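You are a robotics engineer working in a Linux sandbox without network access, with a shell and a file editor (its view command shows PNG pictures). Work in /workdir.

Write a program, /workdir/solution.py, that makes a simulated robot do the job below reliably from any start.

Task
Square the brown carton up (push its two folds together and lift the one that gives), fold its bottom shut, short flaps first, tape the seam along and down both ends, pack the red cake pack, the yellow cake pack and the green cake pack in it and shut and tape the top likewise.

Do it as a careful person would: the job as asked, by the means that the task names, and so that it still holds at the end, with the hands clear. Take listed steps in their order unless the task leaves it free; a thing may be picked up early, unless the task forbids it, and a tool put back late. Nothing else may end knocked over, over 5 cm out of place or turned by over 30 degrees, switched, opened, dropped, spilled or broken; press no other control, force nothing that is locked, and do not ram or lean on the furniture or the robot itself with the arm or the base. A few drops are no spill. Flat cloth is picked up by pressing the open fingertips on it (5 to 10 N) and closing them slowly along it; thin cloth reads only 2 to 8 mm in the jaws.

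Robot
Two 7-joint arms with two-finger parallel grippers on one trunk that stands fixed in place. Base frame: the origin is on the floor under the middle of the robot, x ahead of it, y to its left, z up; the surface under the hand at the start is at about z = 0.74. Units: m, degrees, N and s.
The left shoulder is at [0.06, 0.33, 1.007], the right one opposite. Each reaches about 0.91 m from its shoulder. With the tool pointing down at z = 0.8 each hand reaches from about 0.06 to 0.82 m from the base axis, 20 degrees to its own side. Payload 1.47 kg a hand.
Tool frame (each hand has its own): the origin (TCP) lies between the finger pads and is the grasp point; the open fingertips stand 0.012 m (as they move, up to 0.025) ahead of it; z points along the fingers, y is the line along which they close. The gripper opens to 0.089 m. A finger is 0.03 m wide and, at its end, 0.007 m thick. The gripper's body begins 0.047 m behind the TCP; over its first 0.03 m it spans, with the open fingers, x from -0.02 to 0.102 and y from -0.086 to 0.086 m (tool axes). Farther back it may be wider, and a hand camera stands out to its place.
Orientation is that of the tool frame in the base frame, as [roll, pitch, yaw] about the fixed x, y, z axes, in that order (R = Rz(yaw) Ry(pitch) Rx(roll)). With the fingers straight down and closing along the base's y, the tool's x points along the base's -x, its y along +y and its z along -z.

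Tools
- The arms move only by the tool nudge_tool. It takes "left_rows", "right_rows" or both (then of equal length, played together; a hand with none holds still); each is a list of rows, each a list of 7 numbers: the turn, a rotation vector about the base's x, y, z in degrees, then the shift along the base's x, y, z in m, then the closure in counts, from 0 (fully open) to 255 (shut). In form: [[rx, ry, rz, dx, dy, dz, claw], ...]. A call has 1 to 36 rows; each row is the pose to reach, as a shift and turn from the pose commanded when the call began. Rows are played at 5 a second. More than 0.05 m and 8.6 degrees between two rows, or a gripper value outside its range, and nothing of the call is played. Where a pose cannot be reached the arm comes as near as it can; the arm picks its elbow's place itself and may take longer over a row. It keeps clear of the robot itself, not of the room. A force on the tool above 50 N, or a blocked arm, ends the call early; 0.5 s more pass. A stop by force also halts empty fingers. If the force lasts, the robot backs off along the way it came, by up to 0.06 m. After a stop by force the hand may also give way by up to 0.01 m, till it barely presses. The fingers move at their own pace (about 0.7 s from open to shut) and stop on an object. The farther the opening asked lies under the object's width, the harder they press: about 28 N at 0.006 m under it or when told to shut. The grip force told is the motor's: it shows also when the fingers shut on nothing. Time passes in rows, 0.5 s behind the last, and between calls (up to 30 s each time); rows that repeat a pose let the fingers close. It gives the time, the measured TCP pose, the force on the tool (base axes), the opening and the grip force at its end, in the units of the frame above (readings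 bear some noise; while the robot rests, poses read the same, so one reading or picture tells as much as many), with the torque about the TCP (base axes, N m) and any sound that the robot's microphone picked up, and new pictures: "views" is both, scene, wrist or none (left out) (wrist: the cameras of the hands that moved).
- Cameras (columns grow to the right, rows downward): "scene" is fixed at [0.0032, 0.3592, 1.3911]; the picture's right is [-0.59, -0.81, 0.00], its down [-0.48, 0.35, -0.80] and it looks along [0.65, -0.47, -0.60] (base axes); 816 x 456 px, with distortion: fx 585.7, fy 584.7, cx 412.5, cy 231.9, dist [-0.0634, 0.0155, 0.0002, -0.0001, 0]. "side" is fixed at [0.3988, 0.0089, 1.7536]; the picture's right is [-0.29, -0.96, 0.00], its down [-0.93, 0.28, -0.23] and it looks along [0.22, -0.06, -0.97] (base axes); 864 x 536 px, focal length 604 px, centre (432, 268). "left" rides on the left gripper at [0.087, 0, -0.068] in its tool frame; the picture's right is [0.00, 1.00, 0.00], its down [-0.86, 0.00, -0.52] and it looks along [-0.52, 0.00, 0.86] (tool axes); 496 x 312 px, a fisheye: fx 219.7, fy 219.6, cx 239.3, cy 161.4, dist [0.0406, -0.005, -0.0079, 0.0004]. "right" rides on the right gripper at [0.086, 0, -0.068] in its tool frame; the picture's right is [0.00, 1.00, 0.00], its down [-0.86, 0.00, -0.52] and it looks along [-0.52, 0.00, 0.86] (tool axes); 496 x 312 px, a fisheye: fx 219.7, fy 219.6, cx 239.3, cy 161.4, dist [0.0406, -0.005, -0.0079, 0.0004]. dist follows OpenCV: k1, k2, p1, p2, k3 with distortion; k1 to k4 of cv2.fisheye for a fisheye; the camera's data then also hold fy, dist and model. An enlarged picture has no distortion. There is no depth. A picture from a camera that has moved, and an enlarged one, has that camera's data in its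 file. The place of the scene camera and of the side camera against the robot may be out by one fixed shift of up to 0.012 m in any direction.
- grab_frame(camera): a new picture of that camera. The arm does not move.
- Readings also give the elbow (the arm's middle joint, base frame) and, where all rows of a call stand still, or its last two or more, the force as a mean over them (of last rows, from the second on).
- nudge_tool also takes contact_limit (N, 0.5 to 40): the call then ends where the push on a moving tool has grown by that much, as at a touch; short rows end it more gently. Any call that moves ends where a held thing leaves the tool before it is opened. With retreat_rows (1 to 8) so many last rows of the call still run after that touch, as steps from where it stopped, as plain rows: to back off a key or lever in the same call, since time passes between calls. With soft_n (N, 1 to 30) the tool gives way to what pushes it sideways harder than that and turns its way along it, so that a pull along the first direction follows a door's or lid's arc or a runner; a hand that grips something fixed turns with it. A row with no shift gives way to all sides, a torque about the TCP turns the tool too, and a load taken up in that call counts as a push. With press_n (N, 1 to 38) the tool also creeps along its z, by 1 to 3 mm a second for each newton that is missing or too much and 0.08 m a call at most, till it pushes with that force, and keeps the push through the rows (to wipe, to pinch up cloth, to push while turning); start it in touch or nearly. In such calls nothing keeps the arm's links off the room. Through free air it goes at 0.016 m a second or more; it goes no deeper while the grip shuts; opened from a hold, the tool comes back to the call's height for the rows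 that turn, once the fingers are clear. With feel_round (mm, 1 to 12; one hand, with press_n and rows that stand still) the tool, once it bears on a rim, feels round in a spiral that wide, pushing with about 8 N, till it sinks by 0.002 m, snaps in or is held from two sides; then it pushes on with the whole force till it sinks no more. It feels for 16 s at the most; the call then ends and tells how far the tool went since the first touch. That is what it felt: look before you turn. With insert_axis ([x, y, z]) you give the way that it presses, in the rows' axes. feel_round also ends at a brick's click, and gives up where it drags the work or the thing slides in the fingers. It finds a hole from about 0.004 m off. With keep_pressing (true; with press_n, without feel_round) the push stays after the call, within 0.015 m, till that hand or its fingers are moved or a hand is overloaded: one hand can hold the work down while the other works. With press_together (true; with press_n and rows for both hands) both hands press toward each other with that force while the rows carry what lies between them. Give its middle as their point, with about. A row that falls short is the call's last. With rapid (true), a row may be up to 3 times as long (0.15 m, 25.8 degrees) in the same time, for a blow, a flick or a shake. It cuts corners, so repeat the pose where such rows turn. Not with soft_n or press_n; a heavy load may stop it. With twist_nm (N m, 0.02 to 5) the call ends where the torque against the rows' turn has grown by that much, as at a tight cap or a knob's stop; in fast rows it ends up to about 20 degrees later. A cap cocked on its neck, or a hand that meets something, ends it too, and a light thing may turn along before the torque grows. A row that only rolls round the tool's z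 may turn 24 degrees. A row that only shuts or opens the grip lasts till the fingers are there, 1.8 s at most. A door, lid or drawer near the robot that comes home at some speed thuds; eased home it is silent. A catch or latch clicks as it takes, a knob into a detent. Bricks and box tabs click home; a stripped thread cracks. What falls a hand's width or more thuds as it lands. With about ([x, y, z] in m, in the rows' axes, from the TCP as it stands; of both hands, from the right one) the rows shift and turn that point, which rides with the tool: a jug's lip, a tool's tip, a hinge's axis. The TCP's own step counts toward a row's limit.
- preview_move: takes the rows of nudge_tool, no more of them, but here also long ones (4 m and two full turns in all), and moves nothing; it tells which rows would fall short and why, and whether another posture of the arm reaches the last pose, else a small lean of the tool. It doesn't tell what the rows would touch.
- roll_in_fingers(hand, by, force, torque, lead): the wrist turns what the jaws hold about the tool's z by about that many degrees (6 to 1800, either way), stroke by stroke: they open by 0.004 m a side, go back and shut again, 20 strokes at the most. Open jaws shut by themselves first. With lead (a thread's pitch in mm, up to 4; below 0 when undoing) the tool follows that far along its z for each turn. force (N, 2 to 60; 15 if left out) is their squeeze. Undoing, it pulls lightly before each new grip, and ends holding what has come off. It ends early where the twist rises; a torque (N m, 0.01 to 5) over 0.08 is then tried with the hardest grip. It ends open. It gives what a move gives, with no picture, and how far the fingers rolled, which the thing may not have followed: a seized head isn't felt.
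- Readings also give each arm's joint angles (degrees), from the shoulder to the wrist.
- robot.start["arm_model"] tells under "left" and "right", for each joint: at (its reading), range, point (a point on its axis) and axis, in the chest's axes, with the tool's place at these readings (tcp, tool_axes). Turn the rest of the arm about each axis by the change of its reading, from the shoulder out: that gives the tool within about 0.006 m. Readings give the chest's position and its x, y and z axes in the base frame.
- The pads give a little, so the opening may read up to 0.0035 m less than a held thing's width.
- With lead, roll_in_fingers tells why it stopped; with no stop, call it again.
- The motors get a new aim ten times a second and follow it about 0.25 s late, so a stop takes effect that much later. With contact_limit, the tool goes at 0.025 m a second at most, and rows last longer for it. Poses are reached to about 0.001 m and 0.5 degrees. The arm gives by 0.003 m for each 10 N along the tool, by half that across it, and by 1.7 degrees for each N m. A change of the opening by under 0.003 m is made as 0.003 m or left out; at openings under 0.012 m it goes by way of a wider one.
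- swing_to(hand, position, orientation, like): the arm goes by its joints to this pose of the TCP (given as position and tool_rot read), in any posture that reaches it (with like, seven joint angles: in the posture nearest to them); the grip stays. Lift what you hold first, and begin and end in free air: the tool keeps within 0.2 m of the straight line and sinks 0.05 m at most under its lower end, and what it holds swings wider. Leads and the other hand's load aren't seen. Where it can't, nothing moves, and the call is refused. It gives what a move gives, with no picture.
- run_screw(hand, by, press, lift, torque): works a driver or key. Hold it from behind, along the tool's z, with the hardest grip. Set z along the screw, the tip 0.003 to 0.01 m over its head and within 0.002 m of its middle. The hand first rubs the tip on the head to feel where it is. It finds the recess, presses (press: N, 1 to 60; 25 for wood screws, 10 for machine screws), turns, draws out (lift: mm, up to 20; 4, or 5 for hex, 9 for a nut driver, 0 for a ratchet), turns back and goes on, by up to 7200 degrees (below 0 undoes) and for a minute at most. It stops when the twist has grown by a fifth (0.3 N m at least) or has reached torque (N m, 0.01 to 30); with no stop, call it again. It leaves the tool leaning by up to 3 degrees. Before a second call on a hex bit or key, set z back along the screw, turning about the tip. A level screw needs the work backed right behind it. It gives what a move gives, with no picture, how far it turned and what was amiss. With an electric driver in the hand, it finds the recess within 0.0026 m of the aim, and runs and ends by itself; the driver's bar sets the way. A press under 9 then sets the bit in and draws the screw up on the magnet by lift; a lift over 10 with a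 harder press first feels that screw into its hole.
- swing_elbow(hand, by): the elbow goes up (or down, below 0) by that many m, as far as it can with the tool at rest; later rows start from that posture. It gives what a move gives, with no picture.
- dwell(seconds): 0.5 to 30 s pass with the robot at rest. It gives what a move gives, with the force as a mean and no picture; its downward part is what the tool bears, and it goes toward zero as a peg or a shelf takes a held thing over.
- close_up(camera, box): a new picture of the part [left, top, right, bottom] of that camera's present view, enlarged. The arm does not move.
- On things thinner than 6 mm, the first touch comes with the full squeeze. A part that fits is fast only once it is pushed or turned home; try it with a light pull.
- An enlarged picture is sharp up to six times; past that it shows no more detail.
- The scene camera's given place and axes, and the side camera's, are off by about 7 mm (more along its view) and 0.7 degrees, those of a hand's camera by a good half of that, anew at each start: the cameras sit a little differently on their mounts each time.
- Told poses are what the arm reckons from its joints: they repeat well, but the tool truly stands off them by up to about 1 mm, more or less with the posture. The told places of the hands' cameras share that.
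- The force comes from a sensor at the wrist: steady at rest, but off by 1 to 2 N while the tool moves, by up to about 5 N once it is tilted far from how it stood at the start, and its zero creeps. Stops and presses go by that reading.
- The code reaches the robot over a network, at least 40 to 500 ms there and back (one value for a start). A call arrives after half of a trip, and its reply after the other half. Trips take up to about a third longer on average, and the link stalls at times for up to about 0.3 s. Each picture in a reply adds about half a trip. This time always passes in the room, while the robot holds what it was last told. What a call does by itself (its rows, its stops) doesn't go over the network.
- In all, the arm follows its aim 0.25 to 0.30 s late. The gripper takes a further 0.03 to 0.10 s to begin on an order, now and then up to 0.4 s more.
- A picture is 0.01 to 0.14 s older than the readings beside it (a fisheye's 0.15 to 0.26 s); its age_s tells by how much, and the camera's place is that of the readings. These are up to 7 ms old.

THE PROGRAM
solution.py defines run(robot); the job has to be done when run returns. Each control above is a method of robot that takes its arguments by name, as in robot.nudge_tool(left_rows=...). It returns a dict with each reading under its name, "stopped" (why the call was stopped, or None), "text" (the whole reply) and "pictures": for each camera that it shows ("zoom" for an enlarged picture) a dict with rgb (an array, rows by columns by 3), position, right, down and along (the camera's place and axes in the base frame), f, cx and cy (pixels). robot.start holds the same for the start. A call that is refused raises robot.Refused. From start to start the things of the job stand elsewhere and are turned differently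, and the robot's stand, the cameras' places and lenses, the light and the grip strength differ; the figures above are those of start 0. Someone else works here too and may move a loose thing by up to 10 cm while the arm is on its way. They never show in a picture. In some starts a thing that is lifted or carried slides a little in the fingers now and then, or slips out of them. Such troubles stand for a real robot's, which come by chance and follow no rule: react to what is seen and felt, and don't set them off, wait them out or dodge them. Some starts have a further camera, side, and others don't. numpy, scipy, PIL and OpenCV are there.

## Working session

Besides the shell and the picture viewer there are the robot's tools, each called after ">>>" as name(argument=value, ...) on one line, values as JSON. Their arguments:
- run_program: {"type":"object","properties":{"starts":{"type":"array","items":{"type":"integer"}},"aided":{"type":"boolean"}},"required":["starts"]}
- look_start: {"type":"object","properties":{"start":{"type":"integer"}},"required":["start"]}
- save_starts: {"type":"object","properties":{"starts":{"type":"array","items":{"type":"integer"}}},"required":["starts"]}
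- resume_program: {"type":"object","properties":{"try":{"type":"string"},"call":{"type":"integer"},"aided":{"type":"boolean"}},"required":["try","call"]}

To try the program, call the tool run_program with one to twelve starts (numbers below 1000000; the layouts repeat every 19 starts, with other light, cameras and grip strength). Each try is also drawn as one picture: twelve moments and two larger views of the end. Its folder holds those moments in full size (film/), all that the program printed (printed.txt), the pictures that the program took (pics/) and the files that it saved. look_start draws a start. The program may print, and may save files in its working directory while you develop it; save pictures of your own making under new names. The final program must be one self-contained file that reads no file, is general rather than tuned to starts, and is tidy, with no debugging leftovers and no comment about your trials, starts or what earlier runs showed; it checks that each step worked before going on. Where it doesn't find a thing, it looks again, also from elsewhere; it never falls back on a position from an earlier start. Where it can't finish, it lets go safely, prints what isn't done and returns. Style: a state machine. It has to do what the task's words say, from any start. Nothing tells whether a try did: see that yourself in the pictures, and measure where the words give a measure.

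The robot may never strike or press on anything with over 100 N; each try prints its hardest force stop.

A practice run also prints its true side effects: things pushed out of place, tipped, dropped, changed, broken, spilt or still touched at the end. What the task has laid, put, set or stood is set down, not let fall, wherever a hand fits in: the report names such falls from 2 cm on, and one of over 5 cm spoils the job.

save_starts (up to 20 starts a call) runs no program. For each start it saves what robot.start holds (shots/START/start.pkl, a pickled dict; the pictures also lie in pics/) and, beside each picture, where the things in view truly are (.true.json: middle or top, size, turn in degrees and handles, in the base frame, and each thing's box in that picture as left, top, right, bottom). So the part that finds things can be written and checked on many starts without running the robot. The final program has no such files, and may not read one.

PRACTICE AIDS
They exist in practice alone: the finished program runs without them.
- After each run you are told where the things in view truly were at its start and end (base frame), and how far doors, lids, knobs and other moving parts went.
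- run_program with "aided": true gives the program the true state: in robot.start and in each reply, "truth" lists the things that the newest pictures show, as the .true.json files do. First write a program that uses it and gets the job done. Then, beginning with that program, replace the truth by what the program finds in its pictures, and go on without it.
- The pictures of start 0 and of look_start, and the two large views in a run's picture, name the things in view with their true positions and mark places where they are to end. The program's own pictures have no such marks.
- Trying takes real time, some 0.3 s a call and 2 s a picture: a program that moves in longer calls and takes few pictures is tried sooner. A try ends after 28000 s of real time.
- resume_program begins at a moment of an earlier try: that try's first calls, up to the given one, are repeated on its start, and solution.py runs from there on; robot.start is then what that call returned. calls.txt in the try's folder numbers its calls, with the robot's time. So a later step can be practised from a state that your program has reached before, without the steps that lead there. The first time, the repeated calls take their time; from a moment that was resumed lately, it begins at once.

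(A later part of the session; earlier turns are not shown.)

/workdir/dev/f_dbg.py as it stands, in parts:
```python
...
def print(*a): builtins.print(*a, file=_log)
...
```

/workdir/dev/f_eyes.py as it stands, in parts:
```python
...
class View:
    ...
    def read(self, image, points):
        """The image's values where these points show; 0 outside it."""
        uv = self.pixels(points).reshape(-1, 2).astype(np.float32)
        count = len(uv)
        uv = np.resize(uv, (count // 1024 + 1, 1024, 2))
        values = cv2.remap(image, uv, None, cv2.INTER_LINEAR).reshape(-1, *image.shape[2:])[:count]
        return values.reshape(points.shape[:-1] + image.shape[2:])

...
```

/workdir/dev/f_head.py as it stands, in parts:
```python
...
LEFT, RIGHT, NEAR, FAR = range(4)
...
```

```bash
cd /workdir && sed -n '1,336p;446,580p' dev/f_eyes.py
```

```text
# ---------------------------------------------------------------------------------------------- eyes

class Camera:
    """What is learnt about a hand's camera: how it sits on its mount, and how it shows the table's colour."""
    spread = np.array([0.007] * 3 + [0.004] * 3)

    def __init__(self):
        self.numbers = np.zeros(6)
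        self.table_tint = np.array([-0.32, -0.13])


class View:
    """A fisheye picture, its colours sorted into kinds, and the part of it that the robot does not hide."""

    def __init__(self, picture, camera, balls):
        self.camera, self.picture = camera, picture
        self.told_axes = np.column_stack([picture['right'], picture['down'], picture['along']])
        self.focal = np.array([picture['f'], picture['fy']])
        self.middle = np.array([picture['cx'], picture['cy']])
        self.rgb = picture['rgb'].astype(np.float32)
        self.free = self.unhidden(balls)
        self.kinds = self.sort_colours()

    def pose(self):
        twist, shift = np.split(self.camera.numbers, 2)
        return self.picture['position'] + self.told_axes @ shift, self.told_axes @ Rotation.from_rotvec(twist).as_matrix()

    def bend(self, angle):
        return angle * np.polyval([*self.picture['dist'][::-1], 1], angle * angle)

    def pixels(self, points):
        origin, axes = self.pose()
        d = (points - origin) @ axes
        off = np.hypot(d[..., 0], d[..., 1]) + 1e-12
        angle = np.minimum(np.arctan2(off, d[..., 2]), 1.4)
        return d[..., :2] * (self.bend(angle) / off)[..., None] * self.focal + self.middle

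    def read(self, image, points):
        """The image's values where these points show; 0 outside it."""
        uv = self.pixels(points).reshape(-1, 2).astype(np.float32)
        count = len(uv)
        uv = np.resize(uv, (count // 1024 + 1, 1024, 2))
        values = cv2.remap(image, uv, None, cv2.INTER_LINEAR).reshape(-1, *image.shape[2:])[:count]
        return values.reshape(points.shape[:-1] + image.shape[2:])

    def unhidden(self, balls):
        rows, columns = self.rgb.shape[:2]
        grid = (np.stack(np.meshgrid(np.arange(0.5, columns, 2), np.arange(0.5, rows, 2)), -1) - self.middle) / self.focal
        off = np.linalg.norm(grid, axis=-1, keepdims=True) + 1e-9
        angles = np.linspace(0, 1.4, 100)
        angle = np.interp(off, self.bend(angles), angles)
        origin, axes = self.pose()
        rays = np.concatenate([grid / off * np.sin(angle), np.cos(angle)], -1) @ axes.T
        free = angle[..., 0] < 1.06
        for *centre, radius in balls:
            to = centre - origin
            if to @ to > (radius + 0.012) ** 2:
                free &= rays @ to < np.sqrt(to @ to - (radius + 0.006) ** 2)
        free = cv2.resize(free.astype(np.float32), (columns, rows), interpolation=cv2.INTER_NEAREST)
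        free[:2] = free[-2:] = free[:, :2] = free[:, -2:] = 0
        return free

    def sort_colours(self):
        """Maps from 0 to 1, from red and blue against green, taken relative to the table top."""
        smooth = cv2.GaussianBlur(self.rgb, (0, 0), 0.8) + 8
        tint = np.log(smooth[..., [0, 2]] / smooth[..., 1:2])
        for reach in (0.17, 0.08):
            top = (np.abs(tint - self.camera.table_tint).max(-1) < reach) & (smooth[..., 1] > 45) & (self.free > 0)
            if top.mean() > 0.04:
                self.camera.table_tint = np.median(tint[top], axis=0)
        red, blue = np.moveaxis(tint - self.camera.table_tint, -1, 0)

        def above(value, low, high):
            return np.clip((value - low) / (high - low), 0, 1).astype(np.float32)

        def around(at_red, at_blue, wide_red, wide_blue):
            return 1 - above(np.hypot((red - at_red) / wide_red, (blue - at_blue) / wide_blue), 0.6, 1.4)

        lit = above(smooth.max(-1), 22, 34)
        table, card = around(0.02, 0, 0.17, 0.10) * lit, around(0.48, -0.17, 0.20, 0.15) * lit
        warm = above(red, 0.2, 0.36) * above(-blue, 0, 0.1)
        return {'table': table, 'card': card, 'carton': warm * (1 - above(red - blue, 1.5, 1.8)) * lit,
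                'tape': above(red, 0.5, 0.6) * above(-blue, 0.3, 0.45),
                'pack': (1 - table) * (1 - card),
                'white': around(0.32, 0.08, 0.15, 0.13) * above(smooth[..., 1], 60, 90),
                'blue': above(blue - red / 2, 0.15, 0.35) * above(blue, 0.1, 0.25) * lit,
                'red': above(red + blue / 2, 0.55, 0.8),
                'yellow': above(-blue - red, 0, 0.2) * above(red, 0.2, 0.35),
                'green': above(-blue - red / 2, 0.08, 0.22) * (1 - above(red, 0.1, 0.25))}

    def shows_tape(self, points, across):
        """Whether the carton is more orange at these points than beside them, or else shines there."""
        def colour(offset):
            spots = points[:, None] + offset * np.array([-1.25, -1, -0.75, 0.75, 1, 1.25])[:, None] * across
            return np.log(np.median(self.read(self.rgb, spots), axis=1) + 8)

        red, _, blue = (colour(0.012) - colour(0.046)).T
        return (red - blue > 0.15) | (blue > 0.17)

    def grain(self, sights):
        """The size of a pixel at the ends of these lines of sight, but no finer than the models are."""
        return np.maximum(np.linalg.norm(sights, axis=1) / self.focal[0], 0.0012)

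    def edges(self, kind, points, outward, reach):
        """How far outward from each point that kind of colour ends, whether it does, and whether it could show."""
        steps = np.arange(-reach - 4, reach + 5)
        pixel = self.grain(points - self.pose()[0])
        lines = points[:, None] + steps[:, None] * (outward * pixel[:, None])[:, None]
        colour, free = self.read(self.kinds[kind], lines), self.read(self.free, lines) > 0.99
        windows = np.lib.stride_tricks.sliding_window_view
        drop = windows(colour, 9, 1) @ np.array([1, 2, 2, 1, 0, -1, -2, -2, -1]) / 6 * windows(free, 9, 1).all(-1)
        best = (drop * (1 - 0.3 * np.abs(steps[4:-4]) / reach)).argmax(1)
        each = np.arange(len(points))
        rgb = windows(self.read(self.rgb, lines), 7, 1)[each, best + 1]
        inner, outer = rgb[..., 0], rgb[..., -1]
        share = np.einsum('nck,nc->nk', rgb[..., 1:-1] - outer[..., None], inner - outer)
        share = np.clip(share / (((inner - outer) ** 2).sum(1, keepdims=True) + 1e-6), 0, 1)
        place = best - reach - 2.5 + share.sum(1)
        return place * pixel, drop[each, best] > 0.35, free[:, reach:reach + 9].all(1)


class Plan:
    """Views laid together as maps from above."""
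    CELL = 0.005
    XS, YS = np.arange(0.1, 1.25, CELL), np.arange(-0.95, 0.75, CELL)

    def __init__(self, views):
        self.views, self.maps = views, {}

    def map(self, kind, height):
        """How much each place at this height shows in that kind of colour; a fifth where no view shows it."""
        if (kind, height) not in self.maps:
            points = np.stack(np.broadcast_arrays(self.XS[:, None], self.YS, TABLE + height), -1)
            sums = sum(v.read(np.dstack([v.kinds[kind] * v.free, v.free]), points) for v in self.views)
            self.maps[kind, height] = (sums[..., 0] + 0.01) / (sums[..., 1] + 0.05)
        return self.maps[kind, height]

    def table(self):
        """The outline of the table top."""
        top = cv2.morphologyEx((self.map('table', 0) > 0.6).astype(np.uint8), cv2.MORPH_OPEN, np.ones((5, 5)))
        _, labels, stats, _ = cv2.connectedComponentsWithStats(top)
        rows, columns = np.nonzero(top * (stats[labels, cv2.CC_STAT_AREA] > 0.03 * top.sum()))
        return cv2.convexHull(np.column_stack([self.XS[rows], self.YS[columns]]).astype(np.float32))[:, 0].astype(float)

    def candidates(self, thing, table, reach, count=3):
        """Places and yaws on the table, within reach of where the thing was, at which its pattern fits best."""
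        places = np.stack(np.broadcast_arrays(self.XS[:, None], self.YS), -1)
        on_table = (inside(places, table) > 0.015) & (np.linalg.norm(places - thing.numbers[:2], axis=-1) < reach)
        cells = int(max(np.abs(patch[2]).max() for patch in thing.pattern()) * 1.25 / self.CELL) + 1
        x, y = np.mgrid[-cells:cells + 1, -cells:cells + 1] * self.CELL
        scores = np.zeros((len(thing.yaws), *on_table.shape), np.float32)
        for score, yaw in zip(scores, thing.yaws):
            u, v = x * cos(yaw) + y * sin(yaw), y * cos(yaw) - x * sin(yaw)
            for kind, height, (u0, u1, v0, v1), weight in thing.pattern():
                patch = (u0 < u) & (u < u1) & (v0 < v) & (v < v1)
                score += weight * cv2.filter2D(self.map(kind, height), -1, patch / patch.sum())
        scores *= on_table
        found = []
        for _ in range(count):
            k, i, j = np.unravel_index(scores.argmax(), scores.shape)
            found.append((scores[k, i, j], [self.XS[i], self.YS[j], thing.yaws[k]]))
            scores[np.abs(wrap(thing.yaws - thing.yaws[k], thing.period)) < 25, max(i - 5, 0):i + 6, max(j - 5, 0):j + 6] = 0
        return [place for score, place in found if score > 0.7 * found[0][0]]


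class Thing:
    """A model made of boxes, each with its kind of colour. Its numbers begin with x, y and yaw."""
    name, spread, tolerance = 'thing', np.array([0.05, 0.05, 20]), 0.007
    yaws, period, least_seen, least_quality = np.arange(-180, 0, 6), 180, 25, 0.55

    def __init__(self, *numbers):
        self.numbers = np.array(numbers, float)
        self.quality = self.seen = 0
        self.kinds = np.array([kind for kind, _ in self.parts()])
        self.marks = np.array([[i, axis, *np.insert(signs, axis, (2 * k + 1) / count - 1)]
                               for i, (kind, b) in enumerate(self.parts()) if kind
                               for axis, count in enumerate(np.rint(b[:, 4] / 0.006).astype(int))
                               for signs in itertools.product((-1.0, 1.0), repeat=2) for k in range(count)])

    def parts(self):
        """Kinds and boxes, in its own frame. The boxes of a kind make one outline, in the colour that is its first word.

        A box without a kind only hides what is behind it."""
        raise NotImplementedError

    def pattern(self):
        """What it shows from above: kinds of colour, heights, rectangles in its own frame, and weights."""
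        raise NotImplementedError

    def pose(self):
        return turn(Z, self.numbers[2]), np.array([*self.numbers[:2], TABLE])

    def boxes(self):
        return placed([b for _, b in self.parts()], *self.pose())

    def bulk(self):
        """The boxes to keep clear of."""
        return self.boxes()

    def middle(self):
        return self.boxes()[0, :, 3]

    def found(self):
        return self.quality > self.least_quality and self.seen >= self.least_seen

    def merit(self):
        return self.quality ** 2 * self.seen ** 0.5

    def looks_right(self, views):
        """Whether the outline that was found is this thing's and not another's."""
        return True

    def shapes(self):
        """Other shapes that it may have taken."""
        return []

    def apart_from(self, other):
        x, y, yaw = self.numbers[:3] - other.numbers[:3]
        return np.hypot(x, y) > self.tolerance or abs(yaw) > 6

    def become(self, other):
        vars(self).update(vars(other))

    def mark_points(self, boxes, which):
        """Places along the boxes' edges, and the directions of those edges."""
        marks = self.marks[which]
        b = boxes[marks[:, 0].astype(int)]
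        return (b[:, :, 3] + np.einsum('nij,nj->ni', b[:, :, :3], marks[:, 2:] * b[:, :, 4]),
                b[np.arange(len(b)), :, marks[:, 1].astype(int)])

    def sight(self, view, others, reach):
        """Which marks lie on an outline found in the view, the planes through the camera in which it was found,
        and how many marks should show."""
        boxes, (eye, axes) = self.boxes(), view.pose()
        chosen, planes, due = [np.zeros(0, int)], [np.zeros((0, 3))], 0
        for kind in sorted(set(self.kinds) - {''}):
            which = np.flatnonzero(self.kinds[self.marks[:, 0].astype(int)] == kind)
            points, along = self.mark_points(boxes, which)
            across = np.cross(along, unit(points - eye))
            slanted, across = np.linalg.norm(across, axis=1) > 0.3, unit(across + 1e-9)
            hits = np.isfinite([first_hit(eye, unit(points + s * across - eye), boxes[self.kinds == kind])
                                for s in (-0.006, -0.0015, 0.0015, 0.006)])
            side = (np.array([1, 1, -1, -1]) @ hits / 2).astype(int) * slanted
            which, points, along, outward = (a[side != 0] for a in (which, points, along, across * side[:, None]))
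            hiding = [*others, *boxes[self.kinds != kind]]
            clear = np.all([first_hit(eye, unit(points + s * outward - eye), hiding) > np.linalg.norm(points - eye, axis=1) - 0.006
                            for s in (-0.004, 0.004)], axis=0)
            if clear.any():
                offset, found, shows = view.edges(kind.split()[0], points, outward, reach)
                chosen.append(which[found & clear])
                planes.append((unit(np.cross(along, points + offset[:, None] * outward - eye)) @ axes)[found & clear])
                due += (shows & clear).sum()
        return np.concatenate(chosen), np.concatenate(planes), due


def adjust(things, views, others, reaches=(20, 12, 6, 3, 3), cameras=()):
    """Change the numbers of the things, and of the cameras, till the outlines lie on the edges in the views."""
    owners = [*things, *cameras]
    first, spread = (np.concatenate([getattr(o, name) for o in owners]) for name in ('numbers', 'spread'))
    cuts = np.cumsum([len(o.numbers) for o in owners])[:-1]

    def misses(change):
        for owner, numbers in zip(owners, np.split(first + change * spread, cuts)):
            owner.numbers = numbers
        poses, found = [v.pose() for v in views], []
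        for thing, sights in zip(things, sightings):
            boxes, parts = thing.boxes(), []
            for view, (eye, axes), (which, planes, _) in zip(views, poses, sights):
                lines = thing.mark_points(boxes, which)[0] - eye
                parts.append((lines @ axes * planes).sum(1) / view.grain(lines))
            found.append(np.concatenate(parts))
        return found

    change, one = np.zeros(len(first)), np.eye(len(first))
    for reach in reaches:
        sightings = [[t.sight(v, [*others, *(b for u in things if u is not t for b in u.boxes())], reach) for v in views]
                     for t in things]
        miss = np.concatenate(misses(change))
        slope = np.array([np.concatenate(misses(change + 0.01 * e)) - miss for e in one]) / 0.01
        step = 0 * change
        for scale in (1, 0.5, 0.3, 0.2, 0.2):
            weighted = slope * 0.5 / (1 + ((miss + step @ slope) / (scale * reach)) ** 2)
            step = np.linalg.solve(weighted @ slope.T + one, -weighted @ miss - change)
        change = change + step
        left = misses(change)
    for thing, sights, miss in zip(things, sightings, left):
        thing.seen = sum(due for _, _, due in sights)
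        thing.quality = (np.abs(miss) < 1.5).sum() / (thing.seen + 5)


def locate(thing, views, others, table, reach):
    """A copy of the thing, fitted where it was or wherever else within reach of there it fits better."""
    was, fits = thing.numbers, []
    for x, y, yaw in [was[:3], *Plan(views).candidates(thing, table, reach)]:
        fit = copy.copy(thing)
        fit.numbers = guess = np.array([x, y, was[2] + wrap(yaw - was[2], thing.period), *was[3:]])
        adjust([fit], views, others)
        stayed = all(abs(drift) < most for drift, most in zip(fit.numbers - guess, (0.1, 0.1, 35, 30)))
        fit.quality *= stayed and fit.looks_right(views)
        fits.append(fit)
    return max(fits, key=Thing.merit)


class Pack(Thing):
    """A cake pack, lying on a face or on a long side, on the table or on the carton's floor."""

    def __init__(self, colour, x, y, yaw, size=PACK):
        self.colour, self.name, self.size, self.floor = colour, colour + ' pack', size, 0.0
        self.outline = np.outer(size[:2], (-0.5, 0.5))
        super().__init__(x, y, yaw)

    def parts(self):
        return [('pack', box([0, 0, self.size[2] / 2], EYE, self.size))]

    def pose(self):
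        return turn(Z, self.numbers[2]), np.array([*self.numbers[:2], TABLE + self.floor])

    def shapes(self):
        return [Pack(self.colour, *self.numbers, self.size[[0, 2, 1]])]

    def balls(self):
        return np.array([(s, 0, self.size[2] / 2, 0.034) for s in (-0.042, 0, 0.042)])

    def looks_right(self, views):
        b, spots = self.boxes()[0], np.array(list(itertools.product(np.linspace(-0.8, 0.8, 7), (-0.6, 0, 0.6), [1])))
        top = b[:, 3] + (spots * b[:, 4]) @ b[:, :3].T
        shown = {colour: sum(v.read(v.kinds[colour] * v.free, top).sum() for v in views) for colour in PACKS}
        return shown[self.colour] == max(shown.values()) > 2

    def pattern(self):
        (u, v), top = self.size[:2] / 2, self.floor + self.size[2]
        return [(self.colour, top, (-u, u, -v, v), 1), (self.colour, self.floor, (-u, u, -v, v), 0.5),
                ('pack', top, (-u, u, -v, v), 0.5),
                (self.colour, top, (-u - 0.03, u + 0.03, -v - 0.03, v + 0.03), -0.5)]


        self.rolled, self.hangs, self.tool = turn(X, roll), hangs, None
        self.width = self.squeezed = 2 * abs(self.rolled[:, 1] @ thing.parts()[0][1][:, 4])
        super().__init__(0, 0, 0, 0)
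        self.marks = thing.marks

    def parts(self):
        return self.thing.parts()

    def grip(self):
        """The tool's axes and place in the thing's frame."""
        along, up, pivot, _ = self.numbers
        axes = self.rolled @ turn(Y, -self.pitch - pivot) @ frame(-Z, self.side * X)
        return axes, self.point + self.rolled @ [along, 0, up] - 0.013 * self.hangs * axes[:, 2]

    def pose(self):
        R, p = self.grip()
        return self.tool.R @ R.T, self.tool.p + self.tool.R @ (self.numbers[3] * Y - R.T @ p)

    def hand_for(self, axes, origin, claw=255, lift=0.0):
        """The pose of the hand that gives the thing this pose, or one that much higher."""
        R, p = self.grip()
        return Pose(origin + axes @ p + lift * Z, axes @ R, claw)

    def balls(self):
        (R, p), balls = self.grip(), self.thing.balls()
        return np.column_stack([(balls[:, :3] - p) @ R, balls[:, 3] + 0.02 * self.hangs])

    def pivoted(self, angle):
        other = copy.copy(self)
        other.numbers = self.numbers + [0, 0, angle, 0]
        return other

    def roll_shown(self, view):
        """How much of the gun's roll shows in its colours; the blue of its hub counts for half, as the handle is blue too."""
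        rim = corners(self.boxes()[self.kinds == 'tape'])
        points = rim.mean(0) + np.array([0.3, 0.6, 0.85])[:, None, None] * (rim - rim.mean(0))
        return view.read(np.maximum(view.kinds['tape'], view.kinds['blue'] / 2), points).mean()

    def raised(self, axes, origin, dip):
        """The pose of a gun that the jaws have raised from this one, about its nose, till it dips by that angle."""
        jaws = axes @ self.rolled[:, 1]
        spin = turn(jaws * np.sign(jaws @ np.cross(Z, axes[:, 0])), dip + np.degrees(np.arcsin(axes[2, 0])))
        return spin @ axes, origin + (axes - spin @ axes) @ Gun.NOSE

    def arc(self, axes, origin, dips, claw):
        """Poses of the hand that raise or lower the gun about its nose. The hand does not turn: the gun pivots."""
        poses = [self.raised(axes, origin, dip) for dip in dips]
        places = [at + R @ self.point for R, at in poses]
        return [shifted(self.hand_for(*poses[0], claw), place - places[0]) for place in places]


class Leaflet(Thing):
    """A leaning board; its origin is the middle of its lower edge."""
    period = 360

    def parts(self):
        slope = turn(X, 63)
        return [('white', box(slope @ [0, 0.1485, -0.001], slope, [0.42, 0.297, 0.002])),
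                ('', box([0, 0.165, 0.125], EYE, [0.40, 0.055, 0.25]))]

    def pattern(self):
        return [('white', 0, (-0.2, 0.2, 0, 0.03), 1), ('white', 0, (-0.2, 0.2, -0.03, 0), -1),
                ('table', 0, (-0.2, 0.2, 0, 0.05), -0.5), ('white', 0, (-0.27, -0.22, 0, 0.03), -0.6),
                ('white', 0, (0.22, 0.27, 0, 0.03), -0.6)]


class Carton(Thing):
    """The carton, lying or standing. Its own x runs along its length, its own y toward its far or upper end.

    Its numbers: x and y of its middle when square, yaw, the angle between its walls, and how far the left, right, near
    and far flaps of that end are folded in. The flaps of the other end are open or shut."""
    name, tolerance, period = 'carton', 0.01, 360

    def __init__(self, standing, other_end_shut, x, y, yaw, squareness=90, flaps=(0, 0, 0, 0), give=(3, 3)):
        self.standing, self.other_end_shut = standing, other_end_shut
        self.spread = np.array([0.05, 0.05, 20, give[0], *np.broadcast_to(give[1], 4)])
        super().__init__(x, y, yaw, squareness, *flaps)

    def pose(self):
        height = LONG_HINGE + (BOARD / 2 if self.other_end_shut else FLAP) if self.standing else WIDTH / 2 + BOARD
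        return turn(Z, self.numbers[2]) @ turn(X, 90 * self.standing), np.array([*self.numbers[:2], TABLE + height])

    def parts(self):
        return [('carton', b) for b in self.boards(self.numbers[4:])]

    def middle(self):
        return self.boxes()[:4, :, 3].mean(0)

    def is_shut(self):
        return self.numbers[6:].min() > 78

    def shapes(self):
        if self.standing:
            return [Carton(True, self.other_end_shut, *self.numbers[:4], (short, short, near, far), (2, 15))
                    for short, near, far in ((0, 0, 0), (0, -24, -24), (65, -10, -10), (87, 50, -10), (87, 50, 50), (90, 90, 90))]
        angles = () if self.is_shut() else (2, 20, 40, 60, 80, 100)
        return [Carton(False, False, *self.numbers[:3], angle, give=(12, 2)) for angle in angles]

    def level_axes(self):
        """Along it from left to right, and across it from near to far."""
        return heading(self.numbers[2]), heading(self.numbers[2] + 90)

    def folded(self, short, near=None, far=None):
        """Its boxes with the flaps at these angles; the long ones stay as they are unless given."""
        long = [self.numbers[6 + k] if angle is None else angle for k, angle in enumerate((near, far))]
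        return placed(self.boards([short, short, *long]), *self.pose())

    def hinge(self, flap):
        """The middle of a flap's hinge, and the way inward from it."""
        b = self.folded(0, 0, 0)[8 + flap]
        return b[:, 3] - FLAP / 2 * b[:, 1], b[:, 2]

    def boards(self, flaps):
        """Four walls, four flaps of the other end, and four flaps at these angles."""
        side = np.array([cos(self.numbers[3]), 0, sin(self.numbers[3])])
        middle, walls, shut, folded = (side - Z) * WIDTH / 2, [], [], []
        for at, along, angle in zip((-X * LENGTH, X * LENGTH, side * WIDTH, -side * WIDTH), (-side, side, -X, X), flaps):
            short = abs(at[0]) == LENGTH
            width, hinge = (WIDTH, SHORT_HINGE) if short else (LENGTH, LONG_HINGE)
            axes = np.column_stack([along, Y, np.cross(along, Y)])
            centre = middle + at / 2 - axes[:, 2] * BOARD / 2
            walls.append(box(centre, axes, [width + BOARD, 2 * hinge + BOARD, BOARD]))
            for end, fold, found in ((-1, 90 * self.other_end_shut, shut), (1, angle, folded)):
                tilted = axes @ turn(X, end * fold)
                found.append(box(centre + end * (hinge * Y + FLAP / 2 * tilted[:, 1]), tilted, [width - 0.006 * short, FLAP, BOARD]))
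        return walls + shut + folded

    def pattern(self):
        u, v, shear = LENGTH / 2, LONG_HINGE + FLAP, WIDTH * cos(self.numbers[3])
        if self.standing:
            return [('card', h, (-u, u, -WIDTH / 2, WIDTH / 2), 1) for h in (0, self.pose()[1][2] - TABLE + LONG_HINGE)]
        near = -LONG_HINGE if self.other_end_shut else -v
        return [('card', 0.003, (-u, u, near, v), 1),
                ('card', 0.006 + WIDTH * sin(self.numbers[3]), (shear - u, shear + u, near, v), 1),
                ('card', 0.003, (-u - 0.03, u + max(shear, 0) + 0.03, near - 0.03, v + 0.03), -0.5)]
```

```bash
cd /workdir && awk 'length > 120 {n++} END {print n}' dev/f_head.py dev/f_eyes.py dev/f_arm.py dev/f_hands.py dev/f_job.py; python3 -c "import black" 2>&1 | tail -1; python3 -c "import autopep8" 2>&1 | tail -1;  python3 -c "import pyflakes" 2>&1 | tail -1; cat mk.sh ed.py; cat /tmp/dry_a.txt /tmp/dry_b.txt | cut -c1-200 | tail -30
```

```text
88
ModuleNotFoundError: No module named 'black'
ModuleNotFoundError: No module named 'autopep8'
ModuleNotFoundError: No module named 'pyflakes'
#!/bin/bash
cd /workdir; cat $(for f in "$@"; do echo dev/$f.py; done) > solution.py; python3 -m py_compile solution.py
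def sub(f,old,new,n=1):
    s=open(f'/workdir/dev/{f}.py').read();assert old in s,(f,old);open(f'/workdir/dev/{f}.py','w').write(s.replace(old,new,n))
def between(f,a,b,new):
    s=open(f'/workdir/dev/{f}.py').read();i=s.index(a);k=s.index(b,i) if b else len(s);open(f'/workdir/dev/{f}.py','w').write(s[:i]+new+s[k:])
0 slides 0 drags 1 flat [  0.5   -0.14 -85.  ] spot [  0.5   -0.14 -72.  ] t=867 swung=7167 cpu=34 r:pack.way_to NONE; r:pack.way_to NONE
10 slides 2 drags 1 flat [  0.5   -0.12 -90.  ] spot [  0.5   -0.13 -72.  ] t=887 swung=7144 cpu=37 r:pack.way_to NONE
```

```bash
cd /workdir && cat > wrap.py <<'EOF'
import sys, tokenize, io, ast
def wrap(src):
    skip=set(); out=[]
    while True:
        lines=src.split('\n')
        todo=[i for i,l in enumerate(lines) if len(l)>120 and l not in skip]
        if not todo: return src, skip, out
        i=todo[0]; line=lines[i]; stack=[]; cands=[]; prev=None; endstack=None
        for t in tokenize.generate_tokens(io.StringIO(src).readline):
            if t.start[0]==i+1 and stack and prev and prev.start[0]==i+1 and t.type not in (tokenize.NL,tokenize.COMMENT) and t.start[1]>prev.end[1]:
                kind=0 if t.string=='for' else 1 if prev.string==',' else 1.2 if t.string in('if','else','and','or') else 1.5 if t.string in '+-' and t.type==tokenize.OP else 2.5 if t.string in ('*','/','@','&','>','<') else None
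                if kind is not None: cands.append((len(stack),kind,t.start[1],stack[-1][1]+1))
            if t.type==tokenize.OP and t.string in '([{': stack.append(t.start)
            if t.type==tokenize.OP and t.string in ')]}': stack.pop()
            if t.start[0]==i+1: endstack=list(stack)
            prev=t
        ok=[(d*2+k-c/400,c,ind) for d,k,c,ind in cands if c-1<=120 and ind+len(line)-c<=120 and ind<c-8 and not any(s[0]==i+1 and s[1]>=c for s in endstack)]
        if not ok: skip.add(line); continue
        _,c,ind=min(ok)
        lines[i:i+1]=[line[:c].rstrip(),' '*ind+line[c:]]; out.append(lines[i]+'\n'+lines[i+1])
        src='\n'.join(lines)
for f in sys.argv[1:]:
    p=f'dev/{f}.py'; s=open(p).read(); n,skip,out=wrap(s)
    assert ast.dump(ast.parse(s))==ast.dump(ast.parse(n))
    open(p,'w').write(n)
    print('\n'.join(out))
    print('---- LEFT', f); print('\n'.join(skip))
EOF
python3 wrap.py f_head f_eyes f_arm f_hands f_job
```

```text
---- LEFT f_head

        grid = (np.stack(np.meshgrid(np.arange(0.5, columns, 2), np.arange(0.5, rows, 2)), -1)
                - self.middle) / self.focal
            scores[np.abs(wrap(thing.yaws - thing.yaws[k], thing.period)) < 25, max(i - 5, 0):i + 6,
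                   max(j - 5, 0):j + 6] = 0
            clear = np.all([first_hit(eye, unit(points + s * outward - eye), hiding)
                            > np.linalg.norm(points - eye, axis=1) - 0.006
        sightings = [[t.sight(v, [*others, *(b for u in things if u is not t for b in u.boxes())], reach)
                      for v in views]
        return max((fit for fit in fits if fit.quality > 0.42 and fit.seen > 60 and fit.settle()), key=Thing.merit,
                   default=None)
        grid = np.mgrid[-0.45:0.45:0.008, -0.45:0.45:0.008, 0.012:0.3:0.008].reshape(3, -1).T + [*self.numbers[:2],
                                                                                                 TABLE]
        angles = np.column_stack([bearing(line.T), -bearing([np.hypot(*line.T[:2]), line[:, 2]]),
                                  45 * chance.integers(8, size=len(line))])
            scores[(np.abs(wrap(angles - angles[k])).max(1) < 30)
                   & (np.linalg.norm(middles - middles[k], axis=1) < 0.05)] = -1
                    for short, near,
                    far in ((0, 0, 0), (0, -24, -24), (65, -10, -10), (87, 50, -10), (87, 50, 50), (90, 90, 90))]
        for at, along, angle in zip((-X * LENGTH, X * LENGTH, side * WIDTH, -side * WIDTH), (-side, side, -X, X),
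                                    flaps):
                found.append(box(centre + end * (hinge * Y + FLAP / 2 * tilted[:, 1]), tilted,
                                 [width - 0.006 * short, FLAP, BOARD]))
---- LEFT f_eyes
        """Bring a fallen gun that seems to lie about on the table exactly onto it, and tell whether it can lie as it seems."""
        return self.picture['position'] + self.told_axes @ shift, self.told_axes @ Rotation.from_rotvec(twist).as_matrix()
        """How much of the gun's roll shows in its colours; the blue of its hub counts for half, as the handle is blue too."""
        """Kinds and boxes, in its own frame. The boxes of a kind make one outline, in the colour that is its first word.
    It belongs on that plate. Its last three numbers count only after a fall: its pitch, its roll, how far it is raised."""
    wide, back = (np.interp(half, [0, 0.028, 0.044], values)
                  for values in ([0.036, 0.061, 0.07], [0.052, 0.057, 0.068]))
        least = np.minimum(least, np.sqrt(np.abs(squares - centres @ (2 * other[:3]) + other[:3] @ other[:3]))
                           - other[3])
        centres = np.concatenate([tcp[:, None] + own[:, :3] @ tool.transpose(0, 2, 1),
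                                  np.stack([c for c, _ in links], 1)], 1)
---- LEFT f_arm
        model, chest, origin = start['arm_model'][hand], np.array(start['chest axes']).T, np.array(start['chest position'])
                rows[h] += [Pose(a.p + f * (b.p - a.p),
                                 Rotation.from_rotvec(f * turns[h].as_rotvec()).as_matrix() @ a.R,
            q, error = arm.solve(np.array([x.p for x in poses])[owner], np.array([x.R for x in poses])[owner], q,
                                 8 if k else 25)
            margins = np.minimum(margins,
                                 np.column_stack([np.full(len(q), 1.5), *arm.ease(q, balls), 1.5 - error / 0.001]))
        balls = np.stack([arm.balls(postures[best, k], pose.claw, self.load[hand]) for k, pose in enumerate(ways[0])],
                         1)
        return [Way(ways[owner[i]], postures[i], b, options[owner[i]], margins[i], scores[i])
                for i, b in zip(best, balls)]
            if way.score > ways[0].score - 1 and all(np.abs(way.postures[0] - w.postures[0]).max() > 50
                                                     for w in distinct):
                    total, vias = ahead[k].min() + behind[k].min(), [outs[ahead[k].argmin()], middles[k],
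                                                                     ins[behind[k].argmin()]]
---- LEFT f_hands
    """The least gap for each set of an arm's balls. The fingers may come closer to all things, and touch the near ones."""
        """Go through free air to the beginning of a way. The jaws close before they set out, and open once they are there."""
        """Which postures keep the arm as far from all things as wanted, or else as far as it is at these ends of its way."""
        """For each set of an arm's balls, how far it is from the boxes, from the other arm and from the robot's trunk."""
        """For each hand, the small steps that lead through its poses; and for each step, which of the poses it makes for."""
        """For each pair of postures: the length of the swing between them, and a heavy charge for coming near to things.
        return [self.pose(self.up[0], -0.05, 0.01), self.pose(self.up[0], -0.02),
                *map(self.pose, self.up + self.over + self.down),
                    for s, z in ((-0.065, 0.1), (-0.065, 0), (-0.045, 0.005), (0.005, 0.043), (0.035, 0.05),
                                 (0.035, 0.1))]
            slid = self.slide(gun, lambda body: np.linalg.norm(body - home, axis=-1).mean(1), hub,
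                              (-70, -35, 0, 35, 70), 9, 130)
        steps = {'squaring the carton up': self.carton.numbers[3] > 80,
                 'shutting and taping its bottom': self.ends_taped,
        self.approach(**(self.hands.pair(ways['left'], ways['right']) if len(ways) == 2
                         else {h: w[0] for h, w in ways.items()}))
        return max((locate(shape, views, self.others(thing), self.table, reach) for shape in (thing, *shapes)),
                   key=Thing.merit)
            self.watch(0.45, (0, 8), left=(np.array([x, left, TABLE]), bearings),
                       right=(np.array([x, right, TABLE]), bearings))
        require(not hands.move(0.03, touch=6, **{hand: way.poses[2:3]}),
                f'the fingers do not go down round the {thing.name}')
            hands.move(0.05, touch=15,
                       **{hand: [pose._replace(R=hands.aim[hand].R) for pose in self.way_down(held, bearing(nose))]})
                + 20 * shortfall(inside(base, self.table).min(1), -0.005)
                + 3 * shortfall(0.675, self.reach('left', base.mean(1)))
                + pack_weight * shortfall(distance(around, [p.bulk()[0] for p in self.packs
                                                            if p.colour not in self.packed]).min(1), 0.015))
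        way = hands.plan(hand, itertools.product(range(0, 360, 30), (0, -15, 15, -30, 30, -45, 45)), make,
                         self.room(thing))
        in_way = [pack for pack in self.packs if distance(corners(pack.bulk()), zone).min() < 0.005
                  and self.count['slides'] < 4]
        places = np.array([now, *itertools.product(np.arange(0.38, 0.68, 0.015), np.arange(-0.26, 0.05, 0.015),
                                                   range(-110, -64, 5))])
        sheet, folds = footprints(places, (-0.105, 0.265), (-0.127, 0.127)), footprints(places, (-0.15, 0.32),
                                                                                        (-0.04, 0.04))
                + 5 * shortfall(inside(folds, self.table).min(1), 0.01)
                + 3 * shortfall(inside(sheet, self.table).min(1), -0.03)
                + 3 * shortfall(0.58, self.reach('left', folds[:, 14]))
                + 3 * shortfall(0.58, self.reach('right', folds[:, 20]))
                + 3 * shortfall(distance(sheet, others).min(1), 0.015)
                + 3 * shortfall(distance(folds, others).min(1), 0.015)
                return edge_at(self.lying_point(-LENGTH / 2 + 0.013 * inward,
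                                                np.interp(angle, [55, 90], [0.002, 0.024]) + height), R, -1, 140)
            return edge_at(self.lying_point(LENGTH / 2 + WIDTH * cos(angle) - 0.01 * inward,
                                            0.002 + WIDTH * sin(angle) + height), R, 1, 140)
        over = [shifted(at_fold('left', 90), -0.03 * along + 0.02 * Z),
                shifted(self.top_wall_pose(on_top, 93, 0.03), -0.13 * along),
            poses = [at_fold(hand, begin, -0.7, 0.09), at_fold(hand, begin, -0.7, 0.01),
                     *(at_fold(hand, a) for a in angles[::5]), *then]
                       right=[shifted(right, z * Z - s * along)
                              for s, z in ((0, 0), (0.007, 0), (0.011, 0), (0.018, 0.02))])
        hands.move(0.1, right=[shifted(hands.aim['right'], s * along + z * Z)
                               for s, z in ((0.005, 0.005), (0.01, 0.01), (0.11, 0.09))])
        stages += [(stage(f, np.interp(f, [0, 0.3, 0.7, 1], [begin[2] + lift, high, high, end[2] + lift + 0.005])),
                    -0.005)
        stages += [(stage(1, end[2] + z), gap)
                   for z, gap in ((0.008, -0.005), (-0.001, -0.005), (-0.001, 0.012), (0.01, 0.045))]
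            options = itertools.product((25, 35, 45, 55, 63), (15, 30, 45, 60, 70, 80) if tip else (-20, 0, 20),
                                        (-1, 1))
        ways = hands.pair(*(hands.plans(hand, itertools.product((20, 35), (10, 20, 30), (0, 15, 30),
                                                                (0, -40, 40, -80, 80)),
        holders = hands.plans('right', itertools.product((0, 8), (-8, 0, 8, 16), (-1, 1), (0.025, 0.035, 0.045)), hold,
                              room,
                    edge = hinge + aside * along + (Z * cos(a)
                                                    + inward * sin(a)) * (FLAP - np.interp(a, [25, 45], [0.004, 0.002]))
                    poses[k] = shifted(poses[k],
                                       np.interp(a, [40, 65], [1, 0]) * (edge - R[:, 2] * fingertip(255) - poses[k].p))
        closer = hands.plan('right', itertools.product((-10, 0, 10, 20), (0, 15, 30, 45), (0, -45, -90, -135, 45)),
                            fold_far, room,
        hands.move(0.1, **{h: [shifted(hands.aim[h], z * Z + c * s * across)
                               for z, c in ((0.04, 0.015), (0.08, 0.05), (0.12, 0.06))]
        return self.hands.plans('right', [()],
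                                lambda: [held.hand_for(*gun.pose(), 60, z) for z in (0.1, 0.055, 0, 0.02, 0.045)],
        ways = hands.plans('right', [(112,), (100,), (88,)], lambda rake: Seam(carton, held, rake).route(), room,
                           seeds=80)
                depth = (hands.aim['right'].p
                         - seam.pose(last).p) @ inward + seam.FORCE * (give - seam.give(last, inward))
        hands.move(0.04, right=[seam.pose(seam.up[1], -0.002), seam.pose(seam.up[1], 0, 0.017),
                                seam.pose(seam.over[0], -0.007, 0.004),
        hands.move(0.04, right=[seam.pose(seam.over[-1], 0.012, 0.002), seam.pose(seam.down[0], 0.003, 0.016),
                                seam.pose(seam.down[0], 0.004)])
                poses = [flap_pose(carton, flap, a, frame(lean(out, np.interp(a, [-55, 10], [late, early]), side,
                                                               sideways),
                                                          turn(Z, facing) @ out), 255, -1, 0.012 * side @ along, 0.05)
                         for a in angles]
                               self.room(carton),
                               [carton.folded(0, min(a, begin), min(a, begin)) for a in (begin, *angles)])
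        return [(pack, end)
                for pack, end in zip(packs, ends) if end * self.packed[pack.colour] - pack.size[1] / 2 < 0.0435]
        ways = {pusher: hands.plans(pusher, itertools.product((-1, 1), (5, 11, 17, 24)), push, room,
                                    [carton.boxes()] * 4),
        require(not hands.move(0.03, touch=5, **{pusher: [beside]}),
                f'the fingers do not go down beside the {pack.name}')
            return [held.hand_for(turn(Z, carton.numbers[2] + side * 90), floor, claw, z)
                    for z in (0.2, 0.13, 0.07, 0.012, 0)]
            return [held.hand_for(turn(Z, pack.numbers[2] + spin), pack.pose()[1], wide, z)
                    for z in (0.09, 0.04, 0, 0.02, 0.05)]
---- LEFT f_job
    """The pose with the fingertips on a flap's outer face (1) or inner face (-1), when it is folded in by that angle."""
        way = self.hands.plan(hand, itertools.product((0.35, 0.45), (0.36, 0.45), range(0, 360, 45)), lambda x, y, facing: [
        """The flaps have to lie flat, with tape all along the seam and down both end walls; else another strip follows."""
        """For the hanging gun: onto its nose, and drawn out till it lies in its place, or leans so that it tips there."""
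        """Bring hands' cameras to look at points, each from one of some bearings, counted from ahead round its own side."""
        """Whether tape shows at points along the seam and down the end walls, in a view from the left and one from the right."""
        """Put the next pack into the carton, crosswise and near to its middle. If no hand can take it, slide it first."""
        """Go down round a thing along the first three poses of a way, close the jaws on it, and lift it along the rest."""
        """The packs in the carton that leave too little room in its middle, each with the end (-1, 1) that it belongs at."""
```

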